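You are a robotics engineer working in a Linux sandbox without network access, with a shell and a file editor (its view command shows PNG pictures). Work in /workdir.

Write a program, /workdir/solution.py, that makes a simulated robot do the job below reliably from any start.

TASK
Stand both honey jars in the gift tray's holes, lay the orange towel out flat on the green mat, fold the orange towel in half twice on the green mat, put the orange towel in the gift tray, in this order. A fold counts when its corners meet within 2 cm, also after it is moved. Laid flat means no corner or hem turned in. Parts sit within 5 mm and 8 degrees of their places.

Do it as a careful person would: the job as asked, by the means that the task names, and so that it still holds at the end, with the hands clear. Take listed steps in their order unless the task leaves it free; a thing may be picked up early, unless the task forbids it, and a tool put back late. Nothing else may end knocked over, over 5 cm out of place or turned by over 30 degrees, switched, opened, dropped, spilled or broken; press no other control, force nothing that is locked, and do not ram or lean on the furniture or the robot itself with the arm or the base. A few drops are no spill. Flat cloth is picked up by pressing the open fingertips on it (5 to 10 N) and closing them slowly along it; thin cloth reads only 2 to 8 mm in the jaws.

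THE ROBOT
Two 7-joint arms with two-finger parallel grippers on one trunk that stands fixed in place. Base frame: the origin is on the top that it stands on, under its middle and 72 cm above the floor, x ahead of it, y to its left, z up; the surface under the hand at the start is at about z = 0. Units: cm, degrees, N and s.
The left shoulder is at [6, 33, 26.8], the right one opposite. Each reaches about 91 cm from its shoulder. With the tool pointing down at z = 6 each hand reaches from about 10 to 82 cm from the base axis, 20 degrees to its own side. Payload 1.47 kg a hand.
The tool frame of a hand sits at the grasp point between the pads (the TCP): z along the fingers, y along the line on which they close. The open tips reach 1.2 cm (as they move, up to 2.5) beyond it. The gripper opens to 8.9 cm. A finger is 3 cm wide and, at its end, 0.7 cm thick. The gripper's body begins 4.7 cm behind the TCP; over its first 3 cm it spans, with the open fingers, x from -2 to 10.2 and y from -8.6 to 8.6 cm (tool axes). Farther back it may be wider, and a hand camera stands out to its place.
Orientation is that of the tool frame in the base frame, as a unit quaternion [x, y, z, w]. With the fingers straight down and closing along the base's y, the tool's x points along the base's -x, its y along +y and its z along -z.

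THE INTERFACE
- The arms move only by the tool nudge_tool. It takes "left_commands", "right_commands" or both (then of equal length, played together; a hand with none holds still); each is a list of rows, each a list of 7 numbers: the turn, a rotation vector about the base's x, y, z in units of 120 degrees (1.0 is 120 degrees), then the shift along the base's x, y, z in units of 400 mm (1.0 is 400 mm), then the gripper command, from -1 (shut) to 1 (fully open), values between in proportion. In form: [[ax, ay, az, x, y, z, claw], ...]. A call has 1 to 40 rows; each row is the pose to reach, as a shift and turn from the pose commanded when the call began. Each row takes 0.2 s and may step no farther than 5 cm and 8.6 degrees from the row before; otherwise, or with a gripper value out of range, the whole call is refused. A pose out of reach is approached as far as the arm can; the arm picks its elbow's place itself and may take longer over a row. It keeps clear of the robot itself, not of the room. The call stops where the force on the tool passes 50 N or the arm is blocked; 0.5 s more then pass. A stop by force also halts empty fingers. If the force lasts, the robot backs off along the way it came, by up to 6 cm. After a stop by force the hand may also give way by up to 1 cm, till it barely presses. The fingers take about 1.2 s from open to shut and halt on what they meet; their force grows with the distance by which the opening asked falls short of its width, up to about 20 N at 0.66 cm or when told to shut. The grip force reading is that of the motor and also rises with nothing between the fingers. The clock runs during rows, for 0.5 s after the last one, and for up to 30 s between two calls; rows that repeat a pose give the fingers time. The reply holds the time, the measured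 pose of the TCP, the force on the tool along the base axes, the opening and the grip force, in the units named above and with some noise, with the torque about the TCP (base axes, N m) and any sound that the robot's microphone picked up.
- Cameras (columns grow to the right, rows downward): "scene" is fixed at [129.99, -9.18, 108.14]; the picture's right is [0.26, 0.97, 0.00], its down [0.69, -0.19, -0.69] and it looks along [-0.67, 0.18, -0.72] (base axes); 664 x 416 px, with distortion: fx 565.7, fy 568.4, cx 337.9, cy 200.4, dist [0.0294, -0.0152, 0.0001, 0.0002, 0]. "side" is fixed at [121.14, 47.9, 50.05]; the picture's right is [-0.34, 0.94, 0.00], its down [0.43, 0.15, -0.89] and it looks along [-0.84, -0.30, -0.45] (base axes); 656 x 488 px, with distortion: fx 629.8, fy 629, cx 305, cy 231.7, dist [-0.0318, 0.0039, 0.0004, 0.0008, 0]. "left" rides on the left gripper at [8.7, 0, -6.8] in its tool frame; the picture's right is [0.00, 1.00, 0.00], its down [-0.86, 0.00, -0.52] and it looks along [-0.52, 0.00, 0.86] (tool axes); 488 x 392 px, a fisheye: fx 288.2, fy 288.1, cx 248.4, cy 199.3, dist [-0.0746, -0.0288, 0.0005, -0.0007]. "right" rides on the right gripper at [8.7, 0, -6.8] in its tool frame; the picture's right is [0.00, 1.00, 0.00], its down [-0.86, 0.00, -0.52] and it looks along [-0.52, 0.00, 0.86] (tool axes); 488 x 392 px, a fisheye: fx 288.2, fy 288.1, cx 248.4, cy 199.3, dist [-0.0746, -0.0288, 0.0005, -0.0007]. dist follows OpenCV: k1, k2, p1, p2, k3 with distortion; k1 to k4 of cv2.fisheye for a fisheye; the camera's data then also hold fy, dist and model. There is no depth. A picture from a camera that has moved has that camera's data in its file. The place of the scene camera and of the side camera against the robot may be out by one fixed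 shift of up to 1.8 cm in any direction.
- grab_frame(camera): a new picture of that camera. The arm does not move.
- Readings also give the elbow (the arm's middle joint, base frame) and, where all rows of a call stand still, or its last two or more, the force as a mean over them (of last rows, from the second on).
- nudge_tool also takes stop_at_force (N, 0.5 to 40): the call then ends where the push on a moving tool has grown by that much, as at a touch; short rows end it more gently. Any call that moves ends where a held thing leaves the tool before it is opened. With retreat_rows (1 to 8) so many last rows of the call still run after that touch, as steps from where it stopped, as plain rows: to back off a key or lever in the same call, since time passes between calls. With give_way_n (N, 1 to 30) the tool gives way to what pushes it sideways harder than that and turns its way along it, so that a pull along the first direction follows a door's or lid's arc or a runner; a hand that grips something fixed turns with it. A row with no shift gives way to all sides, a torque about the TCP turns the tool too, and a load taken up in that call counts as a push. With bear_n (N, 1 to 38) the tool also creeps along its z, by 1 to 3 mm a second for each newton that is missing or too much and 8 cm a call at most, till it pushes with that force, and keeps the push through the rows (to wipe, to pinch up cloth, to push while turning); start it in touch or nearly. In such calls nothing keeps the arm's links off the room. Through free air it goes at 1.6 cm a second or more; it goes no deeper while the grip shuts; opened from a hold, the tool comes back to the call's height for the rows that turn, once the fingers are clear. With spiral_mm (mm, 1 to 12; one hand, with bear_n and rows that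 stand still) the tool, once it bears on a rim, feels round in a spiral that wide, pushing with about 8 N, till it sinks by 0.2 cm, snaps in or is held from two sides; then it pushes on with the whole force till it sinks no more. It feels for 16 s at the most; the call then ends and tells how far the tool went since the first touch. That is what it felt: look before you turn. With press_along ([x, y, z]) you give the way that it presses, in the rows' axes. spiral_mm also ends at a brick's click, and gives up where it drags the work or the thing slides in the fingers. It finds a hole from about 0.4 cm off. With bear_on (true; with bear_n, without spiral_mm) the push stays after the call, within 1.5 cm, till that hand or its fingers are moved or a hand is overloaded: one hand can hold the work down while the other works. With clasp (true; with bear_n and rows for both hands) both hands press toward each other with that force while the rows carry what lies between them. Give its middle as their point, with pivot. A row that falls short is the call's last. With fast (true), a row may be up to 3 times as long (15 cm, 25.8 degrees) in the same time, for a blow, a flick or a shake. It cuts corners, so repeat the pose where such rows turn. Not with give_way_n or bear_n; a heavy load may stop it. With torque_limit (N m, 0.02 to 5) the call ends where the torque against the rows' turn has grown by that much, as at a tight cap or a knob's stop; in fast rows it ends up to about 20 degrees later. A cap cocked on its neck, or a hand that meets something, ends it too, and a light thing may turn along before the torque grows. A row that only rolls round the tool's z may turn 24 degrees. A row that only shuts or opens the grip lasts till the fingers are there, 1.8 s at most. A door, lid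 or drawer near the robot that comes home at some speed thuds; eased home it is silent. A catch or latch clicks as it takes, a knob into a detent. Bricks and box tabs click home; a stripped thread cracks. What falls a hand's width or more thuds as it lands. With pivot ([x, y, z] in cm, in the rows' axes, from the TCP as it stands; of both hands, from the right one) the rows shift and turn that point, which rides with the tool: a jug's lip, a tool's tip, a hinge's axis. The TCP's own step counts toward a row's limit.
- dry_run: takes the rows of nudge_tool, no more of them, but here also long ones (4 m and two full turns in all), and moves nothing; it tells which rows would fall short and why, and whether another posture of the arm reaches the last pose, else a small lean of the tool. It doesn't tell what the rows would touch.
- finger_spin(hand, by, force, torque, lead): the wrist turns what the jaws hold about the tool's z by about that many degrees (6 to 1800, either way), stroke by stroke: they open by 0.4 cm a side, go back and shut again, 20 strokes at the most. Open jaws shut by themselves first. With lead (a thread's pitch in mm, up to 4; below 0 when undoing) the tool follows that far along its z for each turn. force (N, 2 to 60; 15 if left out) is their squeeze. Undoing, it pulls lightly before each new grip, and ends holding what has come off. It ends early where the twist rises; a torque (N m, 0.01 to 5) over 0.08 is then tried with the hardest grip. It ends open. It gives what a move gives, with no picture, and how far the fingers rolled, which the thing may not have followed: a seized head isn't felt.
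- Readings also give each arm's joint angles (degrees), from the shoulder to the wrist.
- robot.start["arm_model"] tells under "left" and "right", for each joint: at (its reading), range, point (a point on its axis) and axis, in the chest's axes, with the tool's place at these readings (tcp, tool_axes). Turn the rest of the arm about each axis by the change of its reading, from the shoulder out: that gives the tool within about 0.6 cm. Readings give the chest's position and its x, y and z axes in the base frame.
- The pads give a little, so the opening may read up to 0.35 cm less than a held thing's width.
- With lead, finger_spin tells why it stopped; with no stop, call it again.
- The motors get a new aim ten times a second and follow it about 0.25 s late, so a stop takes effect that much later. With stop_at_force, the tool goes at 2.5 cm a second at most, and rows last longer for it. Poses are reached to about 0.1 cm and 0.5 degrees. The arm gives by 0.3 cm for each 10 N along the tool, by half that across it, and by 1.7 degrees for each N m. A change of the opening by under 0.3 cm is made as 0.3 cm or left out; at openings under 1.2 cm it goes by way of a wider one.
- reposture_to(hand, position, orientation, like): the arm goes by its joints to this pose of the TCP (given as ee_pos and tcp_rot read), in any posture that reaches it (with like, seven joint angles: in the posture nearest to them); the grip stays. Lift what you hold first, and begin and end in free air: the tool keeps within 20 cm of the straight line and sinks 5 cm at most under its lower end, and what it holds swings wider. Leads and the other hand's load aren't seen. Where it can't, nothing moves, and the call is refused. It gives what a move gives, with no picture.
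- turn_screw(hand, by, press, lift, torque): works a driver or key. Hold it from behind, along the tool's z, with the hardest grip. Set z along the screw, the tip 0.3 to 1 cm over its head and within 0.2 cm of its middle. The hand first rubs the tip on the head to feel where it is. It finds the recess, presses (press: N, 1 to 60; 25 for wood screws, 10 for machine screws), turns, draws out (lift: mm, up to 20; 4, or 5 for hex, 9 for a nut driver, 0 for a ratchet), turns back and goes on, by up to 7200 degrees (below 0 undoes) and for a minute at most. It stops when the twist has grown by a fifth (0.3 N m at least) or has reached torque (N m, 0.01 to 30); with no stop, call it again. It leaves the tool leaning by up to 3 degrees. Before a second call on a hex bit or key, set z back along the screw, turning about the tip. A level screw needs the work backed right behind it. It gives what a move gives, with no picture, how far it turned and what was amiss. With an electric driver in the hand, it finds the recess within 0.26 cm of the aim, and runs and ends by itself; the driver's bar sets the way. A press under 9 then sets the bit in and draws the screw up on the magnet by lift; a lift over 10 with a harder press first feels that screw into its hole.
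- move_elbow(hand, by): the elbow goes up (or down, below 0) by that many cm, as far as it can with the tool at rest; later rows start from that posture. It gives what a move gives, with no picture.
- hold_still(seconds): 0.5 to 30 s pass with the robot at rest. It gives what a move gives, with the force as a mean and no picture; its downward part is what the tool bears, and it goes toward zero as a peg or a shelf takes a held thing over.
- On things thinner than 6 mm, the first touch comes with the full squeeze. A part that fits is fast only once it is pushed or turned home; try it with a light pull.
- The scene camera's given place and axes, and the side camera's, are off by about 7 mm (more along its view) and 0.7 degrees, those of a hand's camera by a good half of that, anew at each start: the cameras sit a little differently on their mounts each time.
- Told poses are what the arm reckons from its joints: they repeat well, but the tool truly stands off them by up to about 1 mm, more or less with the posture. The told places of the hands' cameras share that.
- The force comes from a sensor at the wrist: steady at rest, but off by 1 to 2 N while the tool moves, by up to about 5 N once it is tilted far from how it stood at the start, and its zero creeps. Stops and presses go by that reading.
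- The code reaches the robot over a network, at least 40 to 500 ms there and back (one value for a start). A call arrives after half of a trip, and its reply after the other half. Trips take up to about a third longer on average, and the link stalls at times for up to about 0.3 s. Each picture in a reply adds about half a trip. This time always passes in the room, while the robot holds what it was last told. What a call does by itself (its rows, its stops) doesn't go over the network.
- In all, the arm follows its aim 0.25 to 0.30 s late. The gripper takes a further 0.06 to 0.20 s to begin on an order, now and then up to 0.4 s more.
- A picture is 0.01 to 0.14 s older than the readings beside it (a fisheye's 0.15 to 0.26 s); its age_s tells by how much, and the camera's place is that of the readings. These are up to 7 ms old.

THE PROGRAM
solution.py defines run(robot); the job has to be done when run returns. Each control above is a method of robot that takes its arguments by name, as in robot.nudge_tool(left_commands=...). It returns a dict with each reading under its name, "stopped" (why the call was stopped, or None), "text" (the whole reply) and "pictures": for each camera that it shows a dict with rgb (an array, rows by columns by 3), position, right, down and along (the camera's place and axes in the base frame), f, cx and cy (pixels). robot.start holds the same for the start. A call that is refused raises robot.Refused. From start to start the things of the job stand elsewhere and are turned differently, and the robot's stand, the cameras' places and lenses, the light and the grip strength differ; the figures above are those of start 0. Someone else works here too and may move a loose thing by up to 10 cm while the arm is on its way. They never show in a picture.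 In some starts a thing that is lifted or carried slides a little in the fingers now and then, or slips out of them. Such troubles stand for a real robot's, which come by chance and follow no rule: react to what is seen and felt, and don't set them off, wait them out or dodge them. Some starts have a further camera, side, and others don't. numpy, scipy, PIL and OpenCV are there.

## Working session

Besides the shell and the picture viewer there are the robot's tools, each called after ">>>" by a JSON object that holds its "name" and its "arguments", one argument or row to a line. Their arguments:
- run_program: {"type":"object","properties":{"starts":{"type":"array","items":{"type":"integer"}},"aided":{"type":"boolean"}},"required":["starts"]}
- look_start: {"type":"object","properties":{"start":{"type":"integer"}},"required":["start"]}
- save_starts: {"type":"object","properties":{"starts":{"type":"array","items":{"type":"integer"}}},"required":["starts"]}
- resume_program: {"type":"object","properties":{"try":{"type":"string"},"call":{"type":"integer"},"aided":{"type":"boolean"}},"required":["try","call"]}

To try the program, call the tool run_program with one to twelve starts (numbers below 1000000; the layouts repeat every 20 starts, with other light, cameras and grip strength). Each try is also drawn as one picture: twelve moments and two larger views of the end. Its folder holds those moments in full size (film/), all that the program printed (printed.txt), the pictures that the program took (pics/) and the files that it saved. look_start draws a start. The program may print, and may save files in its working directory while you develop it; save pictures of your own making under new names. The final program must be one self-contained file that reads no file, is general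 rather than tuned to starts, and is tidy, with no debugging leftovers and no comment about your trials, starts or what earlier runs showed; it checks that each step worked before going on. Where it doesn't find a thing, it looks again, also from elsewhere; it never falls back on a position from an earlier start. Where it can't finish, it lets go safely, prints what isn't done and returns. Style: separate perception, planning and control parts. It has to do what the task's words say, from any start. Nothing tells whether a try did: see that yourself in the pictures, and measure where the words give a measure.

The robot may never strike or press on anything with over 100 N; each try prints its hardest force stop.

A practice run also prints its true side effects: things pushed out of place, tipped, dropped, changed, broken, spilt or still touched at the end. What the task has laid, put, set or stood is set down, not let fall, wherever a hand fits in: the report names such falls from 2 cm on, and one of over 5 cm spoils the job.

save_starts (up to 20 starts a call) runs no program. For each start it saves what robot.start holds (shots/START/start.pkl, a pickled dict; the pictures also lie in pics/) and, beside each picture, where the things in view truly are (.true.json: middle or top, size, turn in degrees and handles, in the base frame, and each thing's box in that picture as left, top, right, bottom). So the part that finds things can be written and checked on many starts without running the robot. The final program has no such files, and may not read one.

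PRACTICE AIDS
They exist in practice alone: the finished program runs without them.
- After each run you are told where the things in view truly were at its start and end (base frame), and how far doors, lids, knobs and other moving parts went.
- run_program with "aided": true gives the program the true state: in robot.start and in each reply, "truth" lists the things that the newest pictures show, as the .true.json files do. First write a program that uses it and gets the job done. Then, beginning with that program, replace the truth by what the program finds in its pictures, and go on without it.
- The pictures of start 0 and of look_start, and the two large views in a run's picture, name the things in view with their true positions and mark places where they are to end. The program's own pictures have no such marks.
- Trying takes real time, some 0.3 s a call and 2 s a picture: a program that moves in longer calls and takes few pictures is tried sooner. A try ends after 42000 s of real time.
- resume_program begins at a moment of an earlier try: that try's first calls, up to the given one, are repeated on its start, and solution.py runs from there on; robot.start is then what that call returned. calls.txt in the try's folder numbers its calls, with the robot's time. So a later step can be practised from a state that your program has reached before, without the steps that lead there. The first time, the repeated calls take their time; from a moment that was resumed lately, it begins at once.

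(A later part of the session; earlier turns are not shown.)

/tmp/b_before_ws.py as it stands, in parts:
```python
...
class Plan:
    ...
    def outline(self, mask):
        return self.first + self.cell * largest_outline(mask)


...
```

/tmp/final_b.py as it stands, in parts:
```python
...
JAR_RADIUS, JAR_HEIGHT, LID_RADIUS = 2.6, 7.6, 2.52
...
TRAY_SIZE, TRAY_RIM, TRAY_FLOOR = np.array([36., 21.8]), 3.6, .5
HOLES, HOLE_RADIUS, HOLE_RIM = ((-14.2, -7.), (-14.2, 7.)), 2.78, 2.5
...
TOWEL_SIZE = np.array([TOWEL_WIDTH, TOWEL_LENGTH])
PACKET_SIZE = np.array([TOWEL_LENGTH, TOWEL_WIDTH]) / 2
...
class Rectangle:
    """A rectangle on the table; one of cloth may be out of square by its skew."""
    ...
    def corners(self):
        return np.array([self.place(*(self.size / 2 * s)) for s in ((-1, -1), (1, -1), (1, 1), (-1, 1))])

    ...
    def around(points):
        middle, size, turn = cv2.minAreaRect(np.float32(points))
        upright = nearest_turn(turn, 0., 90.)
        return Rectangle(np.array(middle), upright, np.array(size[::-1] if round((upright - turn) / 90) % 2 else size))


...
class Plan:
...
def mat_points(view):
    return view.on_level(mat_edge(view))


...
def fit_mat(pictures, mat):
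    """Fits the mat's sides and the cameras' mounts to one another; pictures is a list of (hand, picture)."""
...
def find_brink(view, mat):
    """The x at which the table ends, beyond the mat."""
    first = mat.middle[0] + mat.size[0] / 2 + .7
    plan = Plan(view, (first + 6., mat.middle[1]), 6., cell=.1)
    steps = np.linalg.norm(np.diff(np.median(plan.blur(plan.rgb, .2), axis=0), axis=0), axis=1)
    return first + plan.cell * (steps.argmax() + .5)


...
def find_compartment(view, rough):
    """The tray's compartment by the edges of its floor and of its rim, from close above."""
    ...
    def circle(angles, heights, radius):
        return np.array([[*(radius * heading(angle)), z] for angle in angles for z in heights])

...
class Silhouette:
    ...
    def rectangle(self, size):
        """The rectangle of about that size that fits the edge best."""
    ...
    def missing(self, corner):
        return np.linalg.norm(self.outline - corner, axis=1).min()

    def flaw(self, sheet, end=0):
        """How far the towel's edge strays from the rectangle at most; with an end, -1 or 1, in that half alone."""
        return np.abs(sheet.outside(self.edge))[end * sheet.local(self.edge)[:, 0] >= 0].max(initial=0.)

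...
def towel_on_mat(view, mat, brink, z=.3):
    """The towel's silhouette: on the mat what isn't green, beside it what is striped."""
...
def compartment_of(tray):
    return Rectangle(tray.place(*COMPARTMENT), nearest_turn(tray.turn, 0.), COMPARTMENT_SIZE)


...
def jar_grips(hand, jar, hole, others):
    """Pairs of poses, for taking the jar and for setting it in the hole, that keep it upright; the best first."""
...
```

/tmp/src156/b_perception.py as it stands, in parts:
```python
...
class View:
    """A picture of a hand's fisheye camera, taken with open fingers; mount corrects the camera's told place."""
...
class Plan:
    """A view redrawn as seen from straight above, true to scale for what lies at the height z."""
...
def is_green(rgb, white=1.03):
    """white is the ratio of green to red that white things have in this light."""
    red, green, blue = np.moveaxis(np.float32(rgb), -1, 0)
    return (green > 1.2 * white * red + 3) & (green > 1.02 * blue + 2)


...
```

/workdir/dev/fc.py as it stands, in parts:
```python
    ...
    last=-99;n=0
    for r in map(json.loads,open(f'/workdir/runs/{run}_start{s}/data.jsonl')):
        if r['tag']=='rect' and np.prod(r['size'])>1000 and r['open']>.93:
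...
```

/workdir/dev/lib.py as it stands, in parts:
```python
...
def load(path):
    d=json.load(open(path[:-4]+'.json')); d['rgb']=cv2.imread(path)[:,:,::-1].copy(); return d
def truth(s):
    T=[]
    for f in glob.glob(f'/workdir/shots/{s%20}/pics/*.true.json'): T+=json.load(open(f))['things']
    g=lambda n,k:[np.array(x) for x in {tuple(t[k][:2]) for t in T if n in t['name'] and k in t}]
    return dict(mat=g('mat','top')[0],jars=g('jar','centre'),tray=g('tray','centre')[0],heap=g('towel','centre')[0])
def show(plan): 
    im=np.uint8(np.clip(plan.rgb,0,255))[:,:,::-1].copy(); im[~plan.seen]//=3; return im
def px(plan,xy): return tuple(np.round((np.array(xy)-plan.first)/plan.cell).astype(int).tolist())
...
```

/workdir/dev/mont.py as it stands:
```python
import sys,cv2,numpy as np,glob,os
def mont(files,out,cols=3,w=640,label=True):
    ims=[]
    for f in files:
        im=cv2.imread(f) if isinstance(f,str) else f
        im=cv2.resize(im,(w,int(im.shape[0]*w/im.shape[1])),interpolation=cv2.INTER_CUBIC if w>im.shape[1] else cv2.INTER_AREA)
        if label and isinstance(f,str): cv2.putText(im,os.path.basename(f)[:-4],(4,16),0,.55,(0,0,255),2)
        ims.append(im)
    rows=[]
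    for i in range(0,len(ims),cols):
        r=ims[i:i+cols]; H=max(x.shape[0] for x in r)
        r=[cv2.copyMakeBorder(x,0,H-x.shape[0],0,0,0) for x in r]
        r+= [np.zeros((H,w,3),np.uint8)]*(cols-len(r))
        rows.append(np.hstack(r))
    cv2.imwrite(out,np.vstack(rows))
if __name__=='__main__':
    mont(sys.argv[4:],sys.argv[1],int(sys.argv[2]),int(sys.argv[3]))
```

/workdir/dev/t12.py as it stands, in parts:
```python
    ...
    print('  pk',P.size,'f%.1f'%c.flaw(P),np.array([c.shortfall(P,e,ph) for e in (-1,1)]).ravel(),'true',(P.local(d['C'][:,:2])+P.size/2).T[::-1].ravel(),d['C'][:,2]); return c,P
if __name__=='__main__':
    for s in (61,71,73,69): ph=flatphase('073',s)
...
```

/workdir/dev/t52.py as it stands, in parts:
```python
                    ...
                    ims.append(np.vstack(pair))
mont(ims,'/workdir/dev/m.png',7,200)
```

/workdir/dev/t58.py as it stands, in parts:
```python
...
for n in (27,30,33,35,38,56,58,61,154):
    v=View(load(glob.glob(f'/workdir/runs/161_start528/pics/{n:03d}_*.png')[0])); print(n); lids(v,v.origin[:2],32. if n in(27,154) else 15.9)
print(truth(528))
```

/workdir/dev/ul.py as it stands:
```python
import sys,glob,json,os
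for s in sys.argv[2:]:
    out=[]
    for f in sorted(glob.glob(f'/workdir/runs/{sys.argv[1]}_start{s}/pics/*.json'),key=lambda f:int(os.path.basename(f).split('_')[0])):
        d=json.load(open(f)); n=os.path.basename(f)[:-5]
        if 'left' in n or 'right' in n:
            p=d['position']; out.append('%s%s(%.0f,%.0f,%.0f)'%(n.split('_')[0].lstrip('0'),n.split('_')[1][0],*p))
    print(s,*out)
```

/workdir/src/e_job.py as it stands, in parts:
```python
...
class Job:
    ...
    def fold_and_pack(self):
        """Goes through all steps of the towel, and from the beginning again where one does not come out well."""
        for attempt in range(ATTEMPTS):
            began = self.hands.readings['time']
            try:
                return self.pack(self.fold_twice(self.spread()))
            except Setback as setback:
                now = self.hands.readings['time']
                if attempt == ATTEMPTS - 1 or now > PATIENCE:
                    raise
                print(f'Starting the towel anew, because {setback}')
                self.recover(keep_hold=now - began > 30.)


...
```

```bash
cd /workdir; sed -n 43,76p src/b_perception.py; sed -n 130,174p src/b_perception.py; ls runs | cut -d_ -f1 | sort -n | uniq | tr '\n' ' ' | tail -c 300; ls shots | wc -l; cat > dev/t59.py <<'E'
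exec(open('/workdir/dev/lib.py').read())
from multiprocessing import Pool
def one(d):
    s=int(d.split('start')[1]); T=truth(s)
    F=[f for f in sorted(glob.glob(d+'/pics/0[0-3]?_*.png')) if ('left' in f or 'right' in f) and not os.path.basename(f).startswith('000')]
    if len(F)<9: return None
    out=[s]
    for f in (F[2],F[4]):
        p=Plan(View(load(f)),T['mat'],18.,0.,.6); c=np.median(p.rgb[p.seen&is_green(p.rgb)],axis=0); out+=[c[0]/c[1],c[2]/c[1]]
    v=View(load(F[8])); R=[]
    for j in T['jars']:
        p=Plan(v,j,1.4,JAR_HEIGHT); r,g,b=p.rgb.reshape(-1,3).T+1; R.append((np.median(r/g),np.median(g/b)))
    return out+list(max(R))
with Pool(2) as P:
    O=[o for o in P.map(one,sorted(glob.glob('/workdir/runs/161_*'))+sorted(glob.glob('/workdir/runs/156_*'))) if o]
for o in sorted(O,key=lambda o:o[1]): print(o[0],np.round(o[1:],3).tolist())
E
time python3 dev/t59.py
```

```text
class View:
    """A picture of a hand's fisheye camera, taken with open fingers; mount corrects the camera's told place."""

    def __init__(self, picture, mount=np.zeros(6)):
        self.picture = picture
        told = np.array([picture['right'], picture['down'], picture['along']], float)
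        self.origin = np.array(picture['position'], float) + mount[:3] @ told
        self.axes = Rotation.from_rotvec(mount[3:], degrees=True).as_matrix() @ told
        self.focus = np.array([picture['f'], picture['fy']])
        self.centre = np.array([picture['cx'], picture['cy']])

    def bend(self, angle):
        return angle * np.polyval([*self.picture['dist'][3::-1], 1.], angle ** 2)

    def pixels(self, points):
        d = (points - self.origin) @ self.axes.T
        off = np.linalg.norm(d[..., :2], axis=-1, keepdims=True) + 1e-9
        return self.centre + self.focus * d[..., :2] / off * self.bend(np.minimum(np.arctan2(off, d[..., 2:]), 1.2))

    def on_level(self, pixels, z=0.):
        d = (pixels - self.centre) / self.focus
        off = np.linalg.norm(d, axis=-1, keepdims=True) + 1e-9
        angles = np.linspace(0, 1.2, 240)
        rays = np.concatenate([d / off * np.tan(np.interp(off, self.bend(angles), angles)), np.ones_like(off)], -1)
        rays = rays @ self.axes
        return self.origin[:2] + rays[..., :2] * (z - self.origin[2]) / np.minimum(rays[..., 2:], -1e-3)

    def shows(self, pixels):
        """Whether the pixels lie in the picture and clear of the hand's own fingers and body."""
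        across, down = np.moveaxis(pixels - self.centre, -1, 0)
        framed = ((pixels > 2) & (pixels < np.array(self.picture['rgb'].shape[1::-1]) - 3)).all(-1)
        return framed & (np.hypot(across, down) < 245) & (down < 142) & ((down < 36) | (np.abs(across) < 72))




def mat_edge(view):
    """Pixels on the outline of the green area."""
    pixels = largest_outline(is_green(cv2.GaussianBlur(view.picture['rgb'], (0, 0), .8)))[::4]
    pixels = pixels[view.shows(pixels)]
    return snap_to_edge(view.picture['rgb'], pixels) if len(pixels) else pixels


def mat_points(view):
    return view.on_level(mat_edge(view))


def rough_mat(view):
    points = mat_points(view)
    return Rectangle.around(points) if len(points) > 60 else None


def fit_mat(pictures, mat):
    """Fits the mat's sides and the cameras' mounts to one another; pictures is a list of (hand, picture)."""
    edges = [mat_edge(View(picture)) for _, picture in pictures]

    def unpack(p):
        return Rectangle(p[:2], p[2], p[3:5]), dict(zip(HANDS, p[5:].reshape(2, 6)))

    def misfit(p):
        sides, mounts = unpack(p)
        return [sides.outside(View(picture, mounts[hand]).on_level(edge))
                for (hand, picture), edge in zip(pictures, edges)]

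    p = np.r_[mat.middle, mat.turn, mat.size, np.zeros(12)]
    size = np.sort(MAT_SIZE)[np.argsort(mat.size)]
    for slack in (3., 1., .5, .25):
        p = least_squares(lambda q: np.r_[slack * np.tanh(np.concatenate(misfit(q)) / slack), 6. * (q[3:5] - size), 1.5 * q[5:]],
                          p, max_nfev=12).x
    return unpack(p)


def find_brink(view, mat):
    """The x at which the table ends, beyond the mat."""
    first = mat.middle[0] + mat.size[0] / 2 + .7
    plan = Plan(view, (first + 6., mat.middle[1]), 6., cell=.1)
    steps = np.linalg.norm(np.diff(np.median(plan.blur(plan.rgb, .2), axis=0), axis=0), axis=1)
    return first + plan.cell * (steps.argmax() + .5)

086 087 088 089 090 091 092 093 094 095 096 097 098 099 100 101 102 103 104 105 106 107 108 109 110 111 112 113 114 115 116 117 118 119 120 121 122 123 124 125 126 127 128 129 130 131 132 133 134 135 136 137 138 139 140 141 143 144 145 146 147 148 149 150 151 152 153 154 155 156 157 158 159 160 161 20
503 [0.5870000123977661, 0.8240000009536743, 0.5960000157356262, 0.8339999914169312, 1.1390000581741333, 1.968999981880188]
531 [0.5899999737739563, 0.8159999847412109, 0.5590000152587891, 0.7789999842643738, 1.1349999904632568, 2.2209999561309814]
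501 [0.5960000157356262, 0.7680000066757202, 0.6159999966621399, 0.7760000228881836, 1.1720000505447388, 2.490000009536743]
530 [0.5989999771118164, 0.847000002861023, 0.628000020980835, 0.8270000219345093, 1.1260000467300415, 1.8639999628067017]
500 [0.6079999804496765, 0.7649999856948853, 0.5529999732971191, 0.7910000085830688, 1.215000033378601, 2.0969998836517334]
509 [0.6110000014305115, 0.8149999976158142, 0.6000000238418579, 0.7950000166893005, 1.1820000410079956, 2.125]
535 [0.6110000014305115, 0.7279999852180481, 0.6439999938011169, 0.6899999976158142, 1.2130000591278076, 2.296999931335449]
507 [0.6129999756813049, 0.7680000066757202, 0.5299999713897705, 0.7269999980926514, 1.1759999990463257, 2.4739999771118164]
533 [0.6140000224113464, 0.7979999780654907, 0.5669999718666077, 0.7889999747276306, 1.2230000495910645, 2.2860000133514404]
534 [0.6209999918937683, 0.7929999828338623, 0.6150000095367432, 0.765999972820282, 1.190999984741211, 2.121000051498413]
516 [0.6230000257492065, 0.7310000061988831, 0.6209999918937683, 0.7229999899864197, 1.2300000190734863, 3.0950000286102295]
511 [0.6309999823570251, 0.7009999752044678, 0.6269999742507935, 0.675000011920929, 1.25600004196167, 2.744999885559082]
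514 [0.6420000195503235, 0.7699999809265137, 0.6330000162124634, 0.777999997138977, 1.2130000591278076, 2.1760001182556152]
513 [0.6449999809265137, 0.7559999823570251, 0.6629999876022339, 0.746999979019165, 1.2309999465942383, 2.5789999961853027]
502 [0.6449999809265137, 0.7940000295639038, 0.6240000128746033, 0.7889999747276306, 1.2089999914169312, 2.125999927520752]
532 [0.6449999809265137, 0.7519999742507935, 0.6729999780654907, 0.734000027179718, 1.1950000524520874, 2.2149999141693115]
518 [0.652999997138977, 0.7260000109672546, 0.6620000004768372, 0.7549999952316284, 1.2450000047683716, 2.3399999141693115]
536 [0.6570000052452087, 0.7450000047683716, 0.609000027179718, 0.7350000143051147, 1.2719999551773071, 2.7249999046325684]
539 [0.6650000214576721, 0.6919999718666077, 0.6470000147819519, 0.7129999995231628, 1.2730000019073486, 3.1080000400543213]
538 [0.6880000233650208, 0.7049999833106995, 0.6930000185966492, 0.6940000057220459, 1.2309999465942383, 2.5160000324249268]
505 [0.7020000219345093, 0.7570000290870667, 0.6589999794960022, 0.8259999752044678, 1.3229999542236328, 2.5350000858306885]
537 [0.718999981880188, 0.6859999895095825, 0.7160000205039978, 0.6850000023841858, 1.2899999618530273, 3.305999994277954]
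529 [0.7210000157356262, 0.6899999976158142, 0.6700000166893005, 0.6740000247955322, 1.309000015258789, 3.065999984741211]
528 [0.7459999918937683, 0.6930000185966492, 0.6759999990463257, 0.7260000109672546, 1.4149999618530273, 3.072000026702881]
real	0m1.211s
user	0m1.159s
sys	0m0.173s
```

```bash
cd /workdir; for s in 529 538 533 534 530 531 532 535 536 539; do echo "== $s $(tail -1 runs/161_start$s/calls.txt | cut -c1-60)"; cut -c1-110 runs/161_start$s/printed.txt | sed 's/Starting the towel anew, because//'; done; for d in runs/156_*; do echo "== $d $(tail -1 $d/calls.txt | cut -c1-40)"; cut -c1-110 $d/printed.txt | sed 's/Starting the towel anew, because//'; done
```

```text
== 529 1702 4716.0 s reposture_to
 the towel is out of shape
 the towel is out of shape
 the towel does not lie flat
 the towel does not come up evenly
 the corners of the folds do not meet
 the corners of the folds do not meet
 the towel is out of shape
 the fingers are empty
 the towel did not open out
Not done, because the towel does not come up evenly: lay the towel flat, fold it twice and put it in the tray
== 538 1869 5015.3 s reposture_to
 the towel does not come up evenly
 the fingers are empty
 the towel does not come up evenly
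 the corners of the folds do not meet
 the fingers are empty
 the hands do not hold a long hem
 the hands do not hold a long hem
 the hands do not hold a long hem
 the towel did not open out
Not done, because the corners of the folds do not meet: lay the towel flat, fold it twice and put it in the tr
== 533 301 857.3 s reposture_to
== 534 404 1091.6 s reposture_to
 the hands do not get opposite corners
== 530 280 721.1 s reposture_to
== 531 417 1131.3 s reposture_to
 fell short
 the hands do not hold a long hem
== 532 287 736.3 s reposture_to
== 535 373 960.2 s reposture_to
 stopped in row 12 (left hand): the held thing left the tool; the commanded po
 stopped in row 12 (right hand): the held thing left the tool; the commanded p
== 536 541 1512.1 s reposture_to
 the towel did not open out
 the towel did not open out
 the towel is out of shape
== 539 353 1062.0 s reposture_to
 the fingers are empty
== runs/156_start500 232 733.7 s reposture_to
== runs/156_start501 257 689.6 s reposture_to
== runs/156_start502 239 628.9 s reposture_to
== runs/156_start503 243 701.1 s reposture_to
== runs/156_start505 393 1056.6 s reposture_to
 stopped in row 8 (left hand): the held thing left the tool; the commanded pos
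== runs/156_start507 858 2379.3 s reposture_to
 the towel did not open out
 the towel is out of shape
 the towel does not come up evenly
 the fingers are empty
== runs/156_start509 264 734.6 s reposture_to
== runs/156_start511 347 1031.7 s reposture_to
 the towel did not open out
== runs/156_start513 268 710.0 s reposture_to
== runs/156_start514 348 1029.6 s reposture_to
 the towel did not open out
== runs/156_start516 1119 3118.5 s reposture_to
 the corners of the folds do not meet
 the fingers are empty
 the towel did not open out
 the towel is out of shape
 the towel is not where it should be
 the hands do not hold a long hem
 stopped in row 7 (right hand): the held thing left the tool; the commanded po
 the fingers are empty
 the towel did not open out
Not done, because the towel is not where it should be: lay the towel flat, fold it twice and put it in the tra
== runs/156_start518 245 700.2 s reposture_to
```

```bash
cd /workdir; diff /tmp/final_a.py /tmp/final_b.py; python3 dev/ul.py 161 529 | head -c 2200; echo; python3 dev/ul.py 161 538 | head -c 1800
```

```text
33c33
< ATTEMPTS, PATIENCE = 30, 3000.
---
> ATTEMPTS, PATIENCE = 30, 4500.
871a872,878
> def dragging_spots(cloth, sheet, place):
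>     """For each hand the spot of the sheet by which it draws it to its place, as near to the leading hem as can be."""
>     spots = ((-6., 17.), (-12.5, -14.)) if place.turn else ((-12.5, 16.), (-12.5, -16.))
>     return {hand: next(((x + more, y) for more in (0., 1.5, 3.) if cloth.covers(sheet.place(x + more, y))), None)
>             for hand, (x, y) in zip(HANDS, spots)}
> 
> 
874c881
<     return Rectangle(np.array([min(brink - 24.5, 28.) + TOWEL_WIDTH / 2, min(sheet.middle[1], 11.)]), 0., TOWEL_SIZE)
---
>     return Rectangle(np.array([min(brink - 24.5, 28.) + TOWEL_WIDTH / 2, min(sheet.middle[1], 13.5)]), 0., TOWEL_SIZE)
1016,1017c1023,1024
<             self.follow({hand: [changed(self.aim[hand], shift=(*apart * unit(offset), 0.))] for hand, apart in zip(HANDS, (3., -6.))},
<                         step=.5, stop_at_force=12.)
---
>             self.follow({hand: [changed(self.aim[hand], shift=(*apart * unit(offset), 0.))]
>                          for hand, apart in zip(HANDS, (3., -6.))}, step=.5, stop_at_force=12.)
1344,1345c1351,1353
<         self.hands.carry({hand: [changed(self.hands.aim[hand], z=clear), top, top, top] + [
<             pose((x, first - side * along), z, lean=(0., -side * lean)) for along, z, lean in ((2, 39, 0), (42, 21, 15), (49, 4.5, 25))]})
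---
>         descent = [pose((x, first - side * along), z, lean=(0., -side * lean))
>                    for along, z, lean in ((2, 39, 0), (42, 21, 15), (49, 4.5, 25))]
>         self.hands.carry({hand: [changed(self.hands.aim[hand], z=clear), top, top, top, *descent]})
1446,1448c1454,1455
<         spots = {'left': (-6., 17.), 'right': (-12.5, -14.)} if place.turn else {'left': (-12.5, 16.), 'right': (-12.5, -16.)}
<         if (abs(seen.size[1] - TOWEL_LENGTH) > 6. or cloth.outline[:, 0].min() > self.brink - 17.
<                 or not all(cloth.covers(sheet.place(*spot)) for spot in spots.values())):
---
>         spots = dragging_spots(cloth, sheet, place)
>         if abs(seen.size[1] - TOWEL_LENGTH) > 6. or cloth.outline[:, 0].min() > self.brink - 17. or None in spots.values():
1555c1562,1563
<         hands.move({hand: [changed(hands.aim[hand], shift=(-3., 0., 0.), lean=hands.aim[hand][4:6] - [7., 0.])] for hand in HANDS}, step=1.5)
---
>         hands.move({hand: [changed(hands.aim[hand], shift=(-3., 0., 0.), lean=hands.aim[hand][4:6] - [7., 0.])]
>                     for hand in HANDS}, step=1.5)
1569c1577
<         for tolerance, depth in ((1.15, 4.8), (1.35, 6.4), (1.5, 4.), (1.7, None)):
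---
>         for tolerance, depth in ((.95, 4.8), (1.25, 6.4), (1.45, 4.), (1.7, None)):
1582,1585c1590,1596
<     def make_corners_meet(self, look, height, curl=0.):
<         """Smooths the packet that look shows till its corners meet; a curl of its closed end may shorten it by so much."""
<         leeway = np.array([1. + curl, 1.])
<         for count, tolerance in enumerate((1.35, 1.5, 1.6, 1.65, 1.7)):
---
>     def make_corners_meet(self, look, height, moved=False):
>         """Smooths the packet that look shows till its corners meet.
> 
>         One that was moved is smoothed in any case, for its hidden layers, and may be shortened by a curl of its closed end.
>         """
>         leeway = np.array([3.2 if moved else 1., 1.])
>         for count, tolerance in enumerate((0. if moved else 1.35, 1.45, 1.55, 1.65, 1.7)):
1597,1598c1608,1609
<         folded = self.fold(folded, doubled=True)
<         self.press_out('right', folded.crosswise(), .5)
---
>         packet = self.fold(folded, doubled=True).crosswise()
>         self.press_out('right', packet, .5)
1600c1611
<         self.hands.rub({'left': [fingertips('left', place.middle, .3, place.turn + 90., 7.8) for place in (folded.crosswise(), turned)]})
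---
>         self.hands.rub({'left': [fingertips('left', place.middle, .3, place.turn + 90., 7.8) for place in (packet, turned)]})
1628c1639
<         self.make_corners_meet(lambda: self.packet_in_tray(empty), TRAY_FLOOR + .5, curl=2.2)
---
>         self.make_corners_meet(lambda: self.packet_in_tray(empty), TRAY_FLOOR + .5, moved=True)
529 l(25,41,40) r(30,3,40) 5l(40,12,46) 8l(32,9,42) 11l(32,16,46) 14l(32,27,40) 17r(32,8,42) 19r(32,8,42) 22l(34,53,44) 24l(27,53,24) 27l(32,30,40) 30l(44,36,24) 44l(34,53,44) 47l(27,48,28) 50l(25,60,28) 52l(13,58,28) 60l(29,44,24) 63l(19,55,24) 65l(27,53,24) 68l(32,30,40) 71l(40,16,24) 83l(29,44,24) 85l(24,68,25) 88l(32,29,40) 91l(54,29,26) 102l(29,61,25) 105r(35,-7,44) 117l(36,5,36) 128r(36,8,36) 130r(36,8,36) 146r(34,-8,16) 152r(44,4,36) 170l(39,18,42) 183l(34,14,46) 189l(36,16,46) 211l(36,16,46) 219r(35,-7,44) 221l(35,-4,36) 231r(36,8,36) 238l(36,6,36) 247r(36,8,36) 249r(36,8,36) 265r(34,-10,16) 270l(44,20,36) 286l(39,18,42) 299l(34,15,46) 301l(34,14,46) 316l(34,14,46) 323l(34,15,46) 329l(34,15,46) 336l(31,26,36) 344r(31,1,36) 361l(39,18,42) 373l(34,15,46) 375l(34,15,46) 390l(34,15,46) 396l(31,26,36) 404r(31,1,36) 421l(39,18,42) 433l(34,14,46) 435l(34,14,46) 457l(34,14,46) 464r(35,-7,44) 466l(32,5,36) 476r(36,8,36) 478r(36,8,36) 492r(34,-7,16) 498r(44,4,36) 513l(39,18,42) 525l(34,15,46) 527l(35,15,46) 541l(35,15,46) 548l(35,15,46) 554l(35,15,46) 560l(31,26,36) 568r(31,1,36) 585l(39,18,42) 596l(34,15,46) 598l(34,15,46) 607l(34,15,46) 615l(34,16,46) 624l(33,18,46) 630l(31,26,36) 640r(31,1,36) 656l(39,18,42) 668l(34,15,46) 670l(34,15,46) 684l(34,15,46) 693l(34,14,46) 703l(34,14,46) 709l(31,26,36) 717r(31,1,36) 734l(39,18,42) 745l(34,15,46) 747l(34,13,46) 755l(34,14,46) 761l(34,15,46) 768l(34,15,46) 775r(35,-7,44) 777l(32,27,36) 786r(36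,8,36) 788r(36,8,36) 802r(34,-10,16) 808r(44,4,36) 823l(39,18,42) 834l(34,15,46) 849l(35,15,46) 851l(34,19,46) 865l(34,19,46) 867l(34,19,46) 884l(40,8,37) 891l(39,8,37) 894l(39,8,10) 895r(57,8,10) 911r(35,-7,44) 913l(34,7,36) 922r(36,8,36) 924r(36,8,36) 939r(34,-11,16) 944l(44,20,36) 959l(39,18,42) 970l(34,15,46) 972l(34,15,46) 987l(34,14,46) 999l(34,15,46) 1005l(34,15,46) 1011l(34,15,46) 1017l(34,15,46) 1019l(34,15,46) 1037l(40,8,37) 1043l(39,8,38) 1046l(38,8,10) 1047r(57,9,10) 1063l(43,3,29) 1082l(35,9,29) 1084l(37,14,10) 1090l(35,8,29) 1092l(37,14,10) 1094l(35,9,29) 1105l(35,9,29) 1115l(35,9,29) 1125l(35,9,29) 1136l(35,9,29) 1143r(35,-7,44) 1145l(35,-1,36) 1155l(36,-1,36) 1164r(36,8,36) 1170l(36,6,36) 1178r(36,8,36) 1180r(36,8,
538 l(40,35,36) r(37,-2,31) 5l(40,12,46) 8l(35,4,42) 11l(35,11,46) 14l(35,22,40) 17r(35,3,42) 19r(35,3,42) 22l(39,48,44) 24l(30,62,25) 27l(37,25,40) 30l(39,22,26) 44l(39,47,44) 47l(30,41,28) 49l(31,53,28) 52l(19,55,28) 59l(33,53,25) 62l(22,63,25) 64l(30,61,25) 67l(37,25,40) 70l(36,28,24) 82l(33,53,25) 84l(33,45,24) 86l(37,24,40) 90l(42,17,24) 104l(39,47,44) 107l(30,41,28) 109l(32,53,28) 112l(19,55,28) 119l(32,36,25) 122l(26,50,24) 124l(33,44,24) 126l(37,24,40) 129l(43,14,28) 131l(54,20,28) 133l(47,30,28) 149l(35,-4,28) 151l(47,-3,28) 154l(46,9,28) 157l(47,-6,24) 167l(32,36,25) 169r(40,-12,44) 181l(36,-1,36) 192l(36,-1,36) 202r(36,8,36) 204r(36,8,36) 220r(34,-12,16) 225r(44,-2,36) 242l(44,13,42) 254l(39,9,46) 260l(39,10,46) 268l(39,10,46) 275l(39,10,46) 277l(39,10,46) 296l(45,3,37) 302l(44,3,37) 306l(44,3,10) 307r(62,3,10) 324r(40,-12,44) 326l(41,-5,36) 340r(40,-12,44) 342l(34,23,36) 350r(36,8,36) 352r(36,8,36) 367r(34,-15,16) 373r(44,-2,36) 389l(44,13,42) 400l(39,9,46) 402l(40,10,46) 430l(40,10,46) 437l(39,9,46) 445l(39,10,46) 451l(31,21,36) 459r(31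,-3,36) 476l(44,12,42) 488l(39,9,46) 490l(39,10,46) 498l(39,10,46) 500l(39,10,46) 517l(45,3,37) 523l(44,3,37) 526l(44,3,10) 527r(62,3,10) 544r(40,-12,44) 546l(42,-0,36) 554r(36,8,36) 556r(36,8,36) 571r(34,-15,16) 576l(44,14,36) 588l(44,14,36) 598l(44,15,36) 614l(44,13,42) 625l(39,9,46) 627l(39,9,46) 642l(39,9,46) 644l(39,10,46) 661l(45,3,37) 668l(44,3,37) 671l(44,3,10) 672r(62,3,10) 688l(48,0,29) 707l(39,3,29) 709l(42,9,10) 716l(39,3,29) 718l(42,9,10) 725l(39,3,29) 727l(42,9,10) 729l(39,4,29) 740l(39,4,29) 750l(39,3,29) 760l(39,4,29) 770l(39,3,29) 777r(40,-12,44) 780l(42,3,36) 790l(42,3,36) 798r(36,8,36) 804l(36,6,36) 813r(36,8,36) 819l(36,6,36) 832r(40,-12,44) 841r(36,8,36) 848l(36,6,36) 856r(36,8,36) 862l(36,6,36) 870r(36,8
```

```bash
cd /workdir; cat > dev/t60.py <<'E'
exec(open('/workdir/dev/lib.py').read())
def setup(run,s):
    d=f'/workdir/runs/{run}_start{s}'
    F=[f for f in sorted(glob.glob(d+'/pics/0[0-3]?_*.png')) if ('left' in f or 'right' in f) and not os.path.basename(f).startswith('000')]
    pics=[('left' if 'left' in f else 'right',load(f)) for f in F[1:6]]
    mat=Rectangle.around(np.concatenate([mat_points(View(p)) for _,p in pics[:3]])); mat,M=fit_mat(pics,mat)
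    brink=find_brink(View(pics[0][1],M['left']),mat); G={}
    for h,p in (pics[1],pics[3]):
        pl=Plan(View(p),mat.middle,18.,0.,.6); c=np.median(pl.rgb[pl.seen&is_green(pl.rgb)],axis=0); G[h]=(np.array([.62,1,.78])*c[1]/c)**.8
    def V(n,wb):
        f=glob.glob(d+f'/pics/{n:03d}_*.png')[0]; h='left' if 'left' in f else 'right'; p=load(f)
        if wb: p['rgb']=np.uint8(np.minimum(p['rgb']*G[h],255))
        return View(p,M[h])
    return mat,brink,V
if __name__=='__main__':
  ims=[]
  for s,big,small in ((529,(183,189,211,301,323,329,457,548,768,867,891),(1082,1094,1105,1136)),(538,(260,277,302,445,523),(729,740,770))):
    mat,brink,V=setup(161,s); print(s,mat.middle,brink)
    for n in big+small:
        o=[]
        for wb in (0,1):
            v=V(n,wb); z=.3 if n in big else .6
            c=towel_on_mat(v,mat,brink,z); size=PACKET_SIZE if n in small else np.array([21.5,31.5]) if n in(891,302,523) else TOWEL_SIZE
            r=c.rectangle(size); o+=[r.middle,r.size,round(c.flaw(r),2),np.array([c.missing(k) for k in r.corners()]),'|']
            if not wb: pl=Plan(v,r.middle,27 if n in big else 14,z,.12); im=show(pl)
            for e in c.outline[::2]: cv2.circle(im,px(pl,e),1,(255,0,0) if wb else (0,0,255),-1)
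        cv2.putText(im,f'{s}:{n}',(4,20),0,.7,(0,0,255),2); ims.append(im); print(n,*o)
  mont(ims,'/workdir/dev/m.png',6,320)
E
time python3 dev/t60.py
```

```text
529 [30.09 15.57] 55.039519355621024
183 [35.7  15.77] [31.54 42.52] 2.85 [0.64 0.59 0.38 3.6 ] | [35.7  15.77] [31.54 42.52] 2.82 [0.63 0.59 0.38 3.6 ] |
189 [35.69 15.73] [31.54 42.46] 2.81 [0.66 0.57 0.34 3.56] | [35.69 15.73] [31.54 42.46] 2.81 [0.66 0.57 0.34 3.56] |
211 [34.89  3.87] [31.46 43.  ] 0.38 [1.06 2.96 1.52 0.03] | [34.89  3.87] [31.46 43.  ] 0.38 [1.2  3.   1.65 0.03] |
301 [34.19 14.38] [31.76 43.39] 0.81 [0.26 1.16 0.55 0.68] | [34.19 14.38] [31.76 43.39] 0.81 [0.26 1.16 0.58 0.68] |
323 [33.86 15.04] [31.16 43.3 ] 1.04 [0.38 0.56 0.35 1.22] | [33.86 15.04] [31.16 43.3 ] 1.04 [0.38 0.56 0.35 1.22] |
329 [33.85 15.05] [31.17 43.33] 1.03 [0.41 0.54 0.45 1.18] | [33.85 15.05] [31.17 43.33] 1.03 [0.41 0.54 0.45 1.18] |
457 [31.25  6.52] [28.   40.38] 2.44 [1.91 0.57 1.56 1.18] | [31.4   5.21] [28. 43.] 2.48 [4.47 2.14 1.56 1.33] |
548 [34.72 14.81] [31.33 42.08] 1.27 [0.26 0.31 0.89 0.24] | [34.72 14.81] [31.33 42.08] 1.27 [0.26 0.31 0.89 0.24] |
768 [33.75 14.54] [31.13 43.21] 1.18 [0.24 0.38 0.19 1.32] | [33.75 14.54] [31.13 43.21] 1.18 [0.24 0.38 0.19 1.32] |
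867 [34.27 18.5 ] [31.   43.43] 0.73 [0.48 0.06 0.59 0.76] | [34.27 18.5 ] [31.   43.43] 0.73 [0.48 0.06 0.59 0.76] |
891 [39.07  8.38] [21.72 31.81] 0.69 [0.1  0.03 0.89 0.29] | [39.07  8.38] [21.72 31.81] 0.69 [0.1  0.03 0.89 0.29] |
1082 [35.02  8.07] [22.68 16.75] 1.12 [0.69 1.02 1.23 0.36] | [35.02  8.07] [22.68 16.75] 1.12 [0.69 1.02 1.23 0.36] |
1094 [35.04  8.03] [22.69 16.77] 1.15 [0.62 1.1  1.22 0.36] | [35.04  8.03] [22.69 16.77] 1.15 [0.62 1.1  1.22 0.36] |
1105 [35.09  6.84] [22.51 16.69] 0.76 [0.72 0.69 1.11 0.25] | [35.08  6.84] [22.5  16.69] 0.76 [0.73 0.68 1.1  0.24] |
1136 [35.87  5.28] [22.68 16.63] 0.81 [0.66 1.7  1.18 0.35] | [35.87  5.28] [22.68 16.63] 0.81 [0.66 1.7  1.17 0.35] |
538 [35.04 10.47] 60.089525603420476
260 [39.12  9.94] [31.51 43.06] 0.58 [0.3  0.89 0.4  0.54] | [39.12  9.94] [31.51 43.06] 0.58 [0.35 0.89 0.45 0.54] |
277 [39.18  9.71] [31.47 43.52] 0.44 [0.26 0.35 0.39 0.51] | [39.18  9.71] [31.47 43.52] 0.44 [0.26 0.35 0.39 0.51] |
302 [44.1   3.01] [21.52 32.12] 0.44 [0.36 0.23 0.11 0.1 ] | [44.1   3.01] [21.52 32.12] 0.44 [0.36 0.23 0.12 0.1 ] |
445 [39.16  9.5 ] [31.09 43.07] 1.15 [0.38 0.12 0.07 1.27] | [39.16  9.5 ] [31.09 43.07] 1.15 [0.38 0.12 0.07 1.26] |
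523 [44.04  3.37] [21.6  31.98] 0.21 [0.22 0.1  0.21 0.07] | [44.04  3.37] [21.6  31.98] 0.21 [0.22 0.1  0.21 0.07] |
729 [39.15  3.07] [21.86 16.75] 1.0 [0.81 0.4  0.07 0.05] | [39.15  3.07] [21.86 16.75] 1.0 [0.81 0.4  0.07 0.05] |
740 [39.25  2.1 ] [21.82 16.73] 0.93 [0.7  0.34 0.08 0.06] | [39.25  2.1 ] [21.82 16.73] 0.93 [0.82 0.34 0.08 0.06] |
770 [39.87 -0.16] [22.16 16.67] 0.77 [0.65 1.25 0.12 0.24] | [39.87 -0.16] [22.16 16.66] 0.77 [0.64 1.25 0.12 0.24] |
real	0m5.621s
user	0m5.892s
sys	0m0.318s
```

View /workdir/dev/m.png

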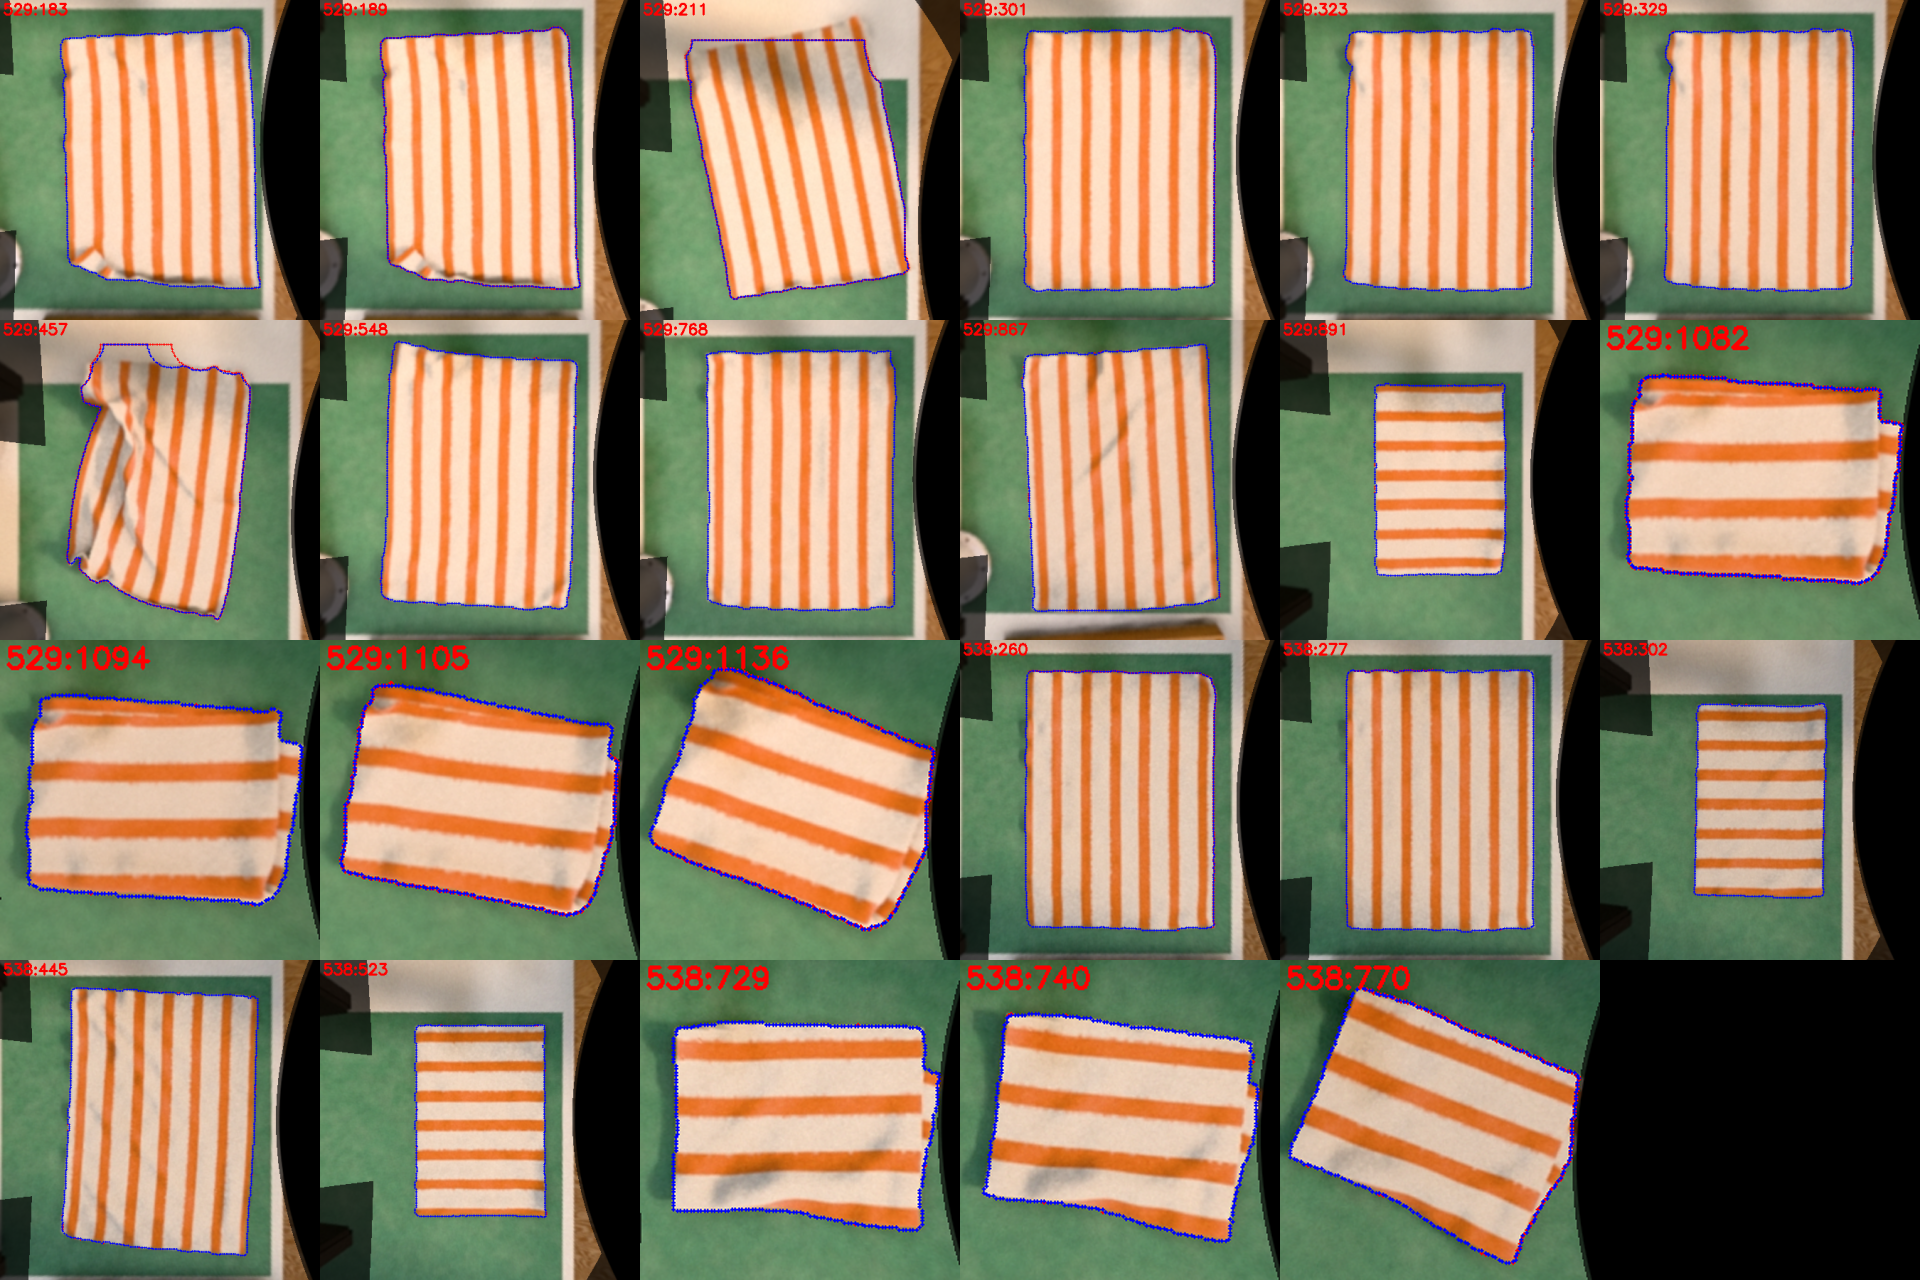

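```bash
cd /workdir; cat > dev/t61.py <<'E'
exec(open('/workdir/dev/t60.py').read().split("if __name__")[0])
T=truth(537); print(T)
a,b=np.array([17,28.2]),np.array([18.4,22.1])
for h in HOLES:
    for j,o in ((a,b),(b,a)):
        G=jar_grips('left',j,T['tray']+h,[o]); print(h,j,len(G),[g for g in G[:1]])
ims=[]
for s in (533,534,530,531,532,535,536,539):
    mat,brink,V=setup(161,s)
    N=[int(os.path.basename(f)[:3]) for f in sorted(glob.glob(f'/workdir/runs/161_start{s}/pics/*left.png'))]
    tr=[n for n in N if n>150 and abs(V(n,0).origin[2]-31)<1 and V(n,0).origin[1]>mat.middle[1]+30]; print(s,tr)
    if s in (533,534):
        last=max(n for n in N if n<tr[1])
        for n in [last]+tr[1:]:
            v=V(n,1); im=show(Plan(v,v.origin[:2]-[1,0],16,.8,.08)); cv2.putText(im,f'{s}:{n}',(4,20),0,.7,(0,0,255),2); ims.append(im)
    rough=compartment_of(Rectangle(truth(s)['tray'],0.,TRAY_SIZE))
    for n in tr:
        try: print('   ',n,find_compartment(V(n,1),rough).middle-rough.middle)
        except Setback: print('   ',n,'none')
mont(ims,'/workdir/dev/m.png',4,400)
E
python3 dev/t61.py; ls runs/161_start534
```

```text
{'mat': array([20. , 15.5]), 'jars': [array([18.4, 22.1]), array([24.8, 31.5])], 'tray': array([24., 53.]), 'heap': array([ 29.5, -17. ])}
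(-14.2, -7.0) [17.  28.2] 0 []
(-14.2, -7.0) [18.4 22.1] 55 [(array([ 18.4 ,  22.1 ,   6.3 , 108.68,  -8.33,  24.63,   7.  ]), array([  9.8 ,  46.  ,   6.8 , 253.71,  -7.29, -24.96,   7.  ]))]
(-14.2, 7.0) [17.  28.2] 0 []
(-14.2, 7.0) [18.4 22.1] 169 [(array([ 18.4 ,  22.1 ,   6.3 , 108.68,  -6.41,  18.95,   7.  ]), array([  9.8 ,  60.  ,   6.8 , 261.99,  -2.79, -19.8 ,   7.  ]))]
533 [312, 335, 347]
    312 [-0.5   1.75]
    335 [-0.35  1.15]
    347 [-0.35  0.7 ]
534 [419, 441, 453]
    419 [-0.05 -0.35]
    441 [-0.05 -0.35]
    453 [-0.05 -0.35]
530 [288, 311, 322]
    288 [-0.2 -0.5]
    311 [-0.2  -0.65]
    322 [-0.2  -0.65]
531 [433, 455, 467]
    433 [-0.05  0.1 ]
    455 [-0.05 -0.05]
    467 [-0.05 -0.05]
532 [293, 315, 329]
    293 [-0.05 -0.05]
    315 [-0.05 -0.05]
    329 [-0.05 -0.05]
535 [385, 407, 421]
    385 [-0.05 -0.05]
    407 [-0.05 -0.05]
    421 [-0.05 -0.2 ]
536 [563, 585, 597]
    563 [-0.05 -0.05]
    585 [-0.05 -0.05]
    597 [-0.05 -0.2 ]
539 [370, 393, 403]
    370 [-0.05 -0.05]
    393 [-0.05 -0.05]
    403 [-0.05 -0.05]
calls.txt
film
film.png
pics
printed.txt
solution.py
```

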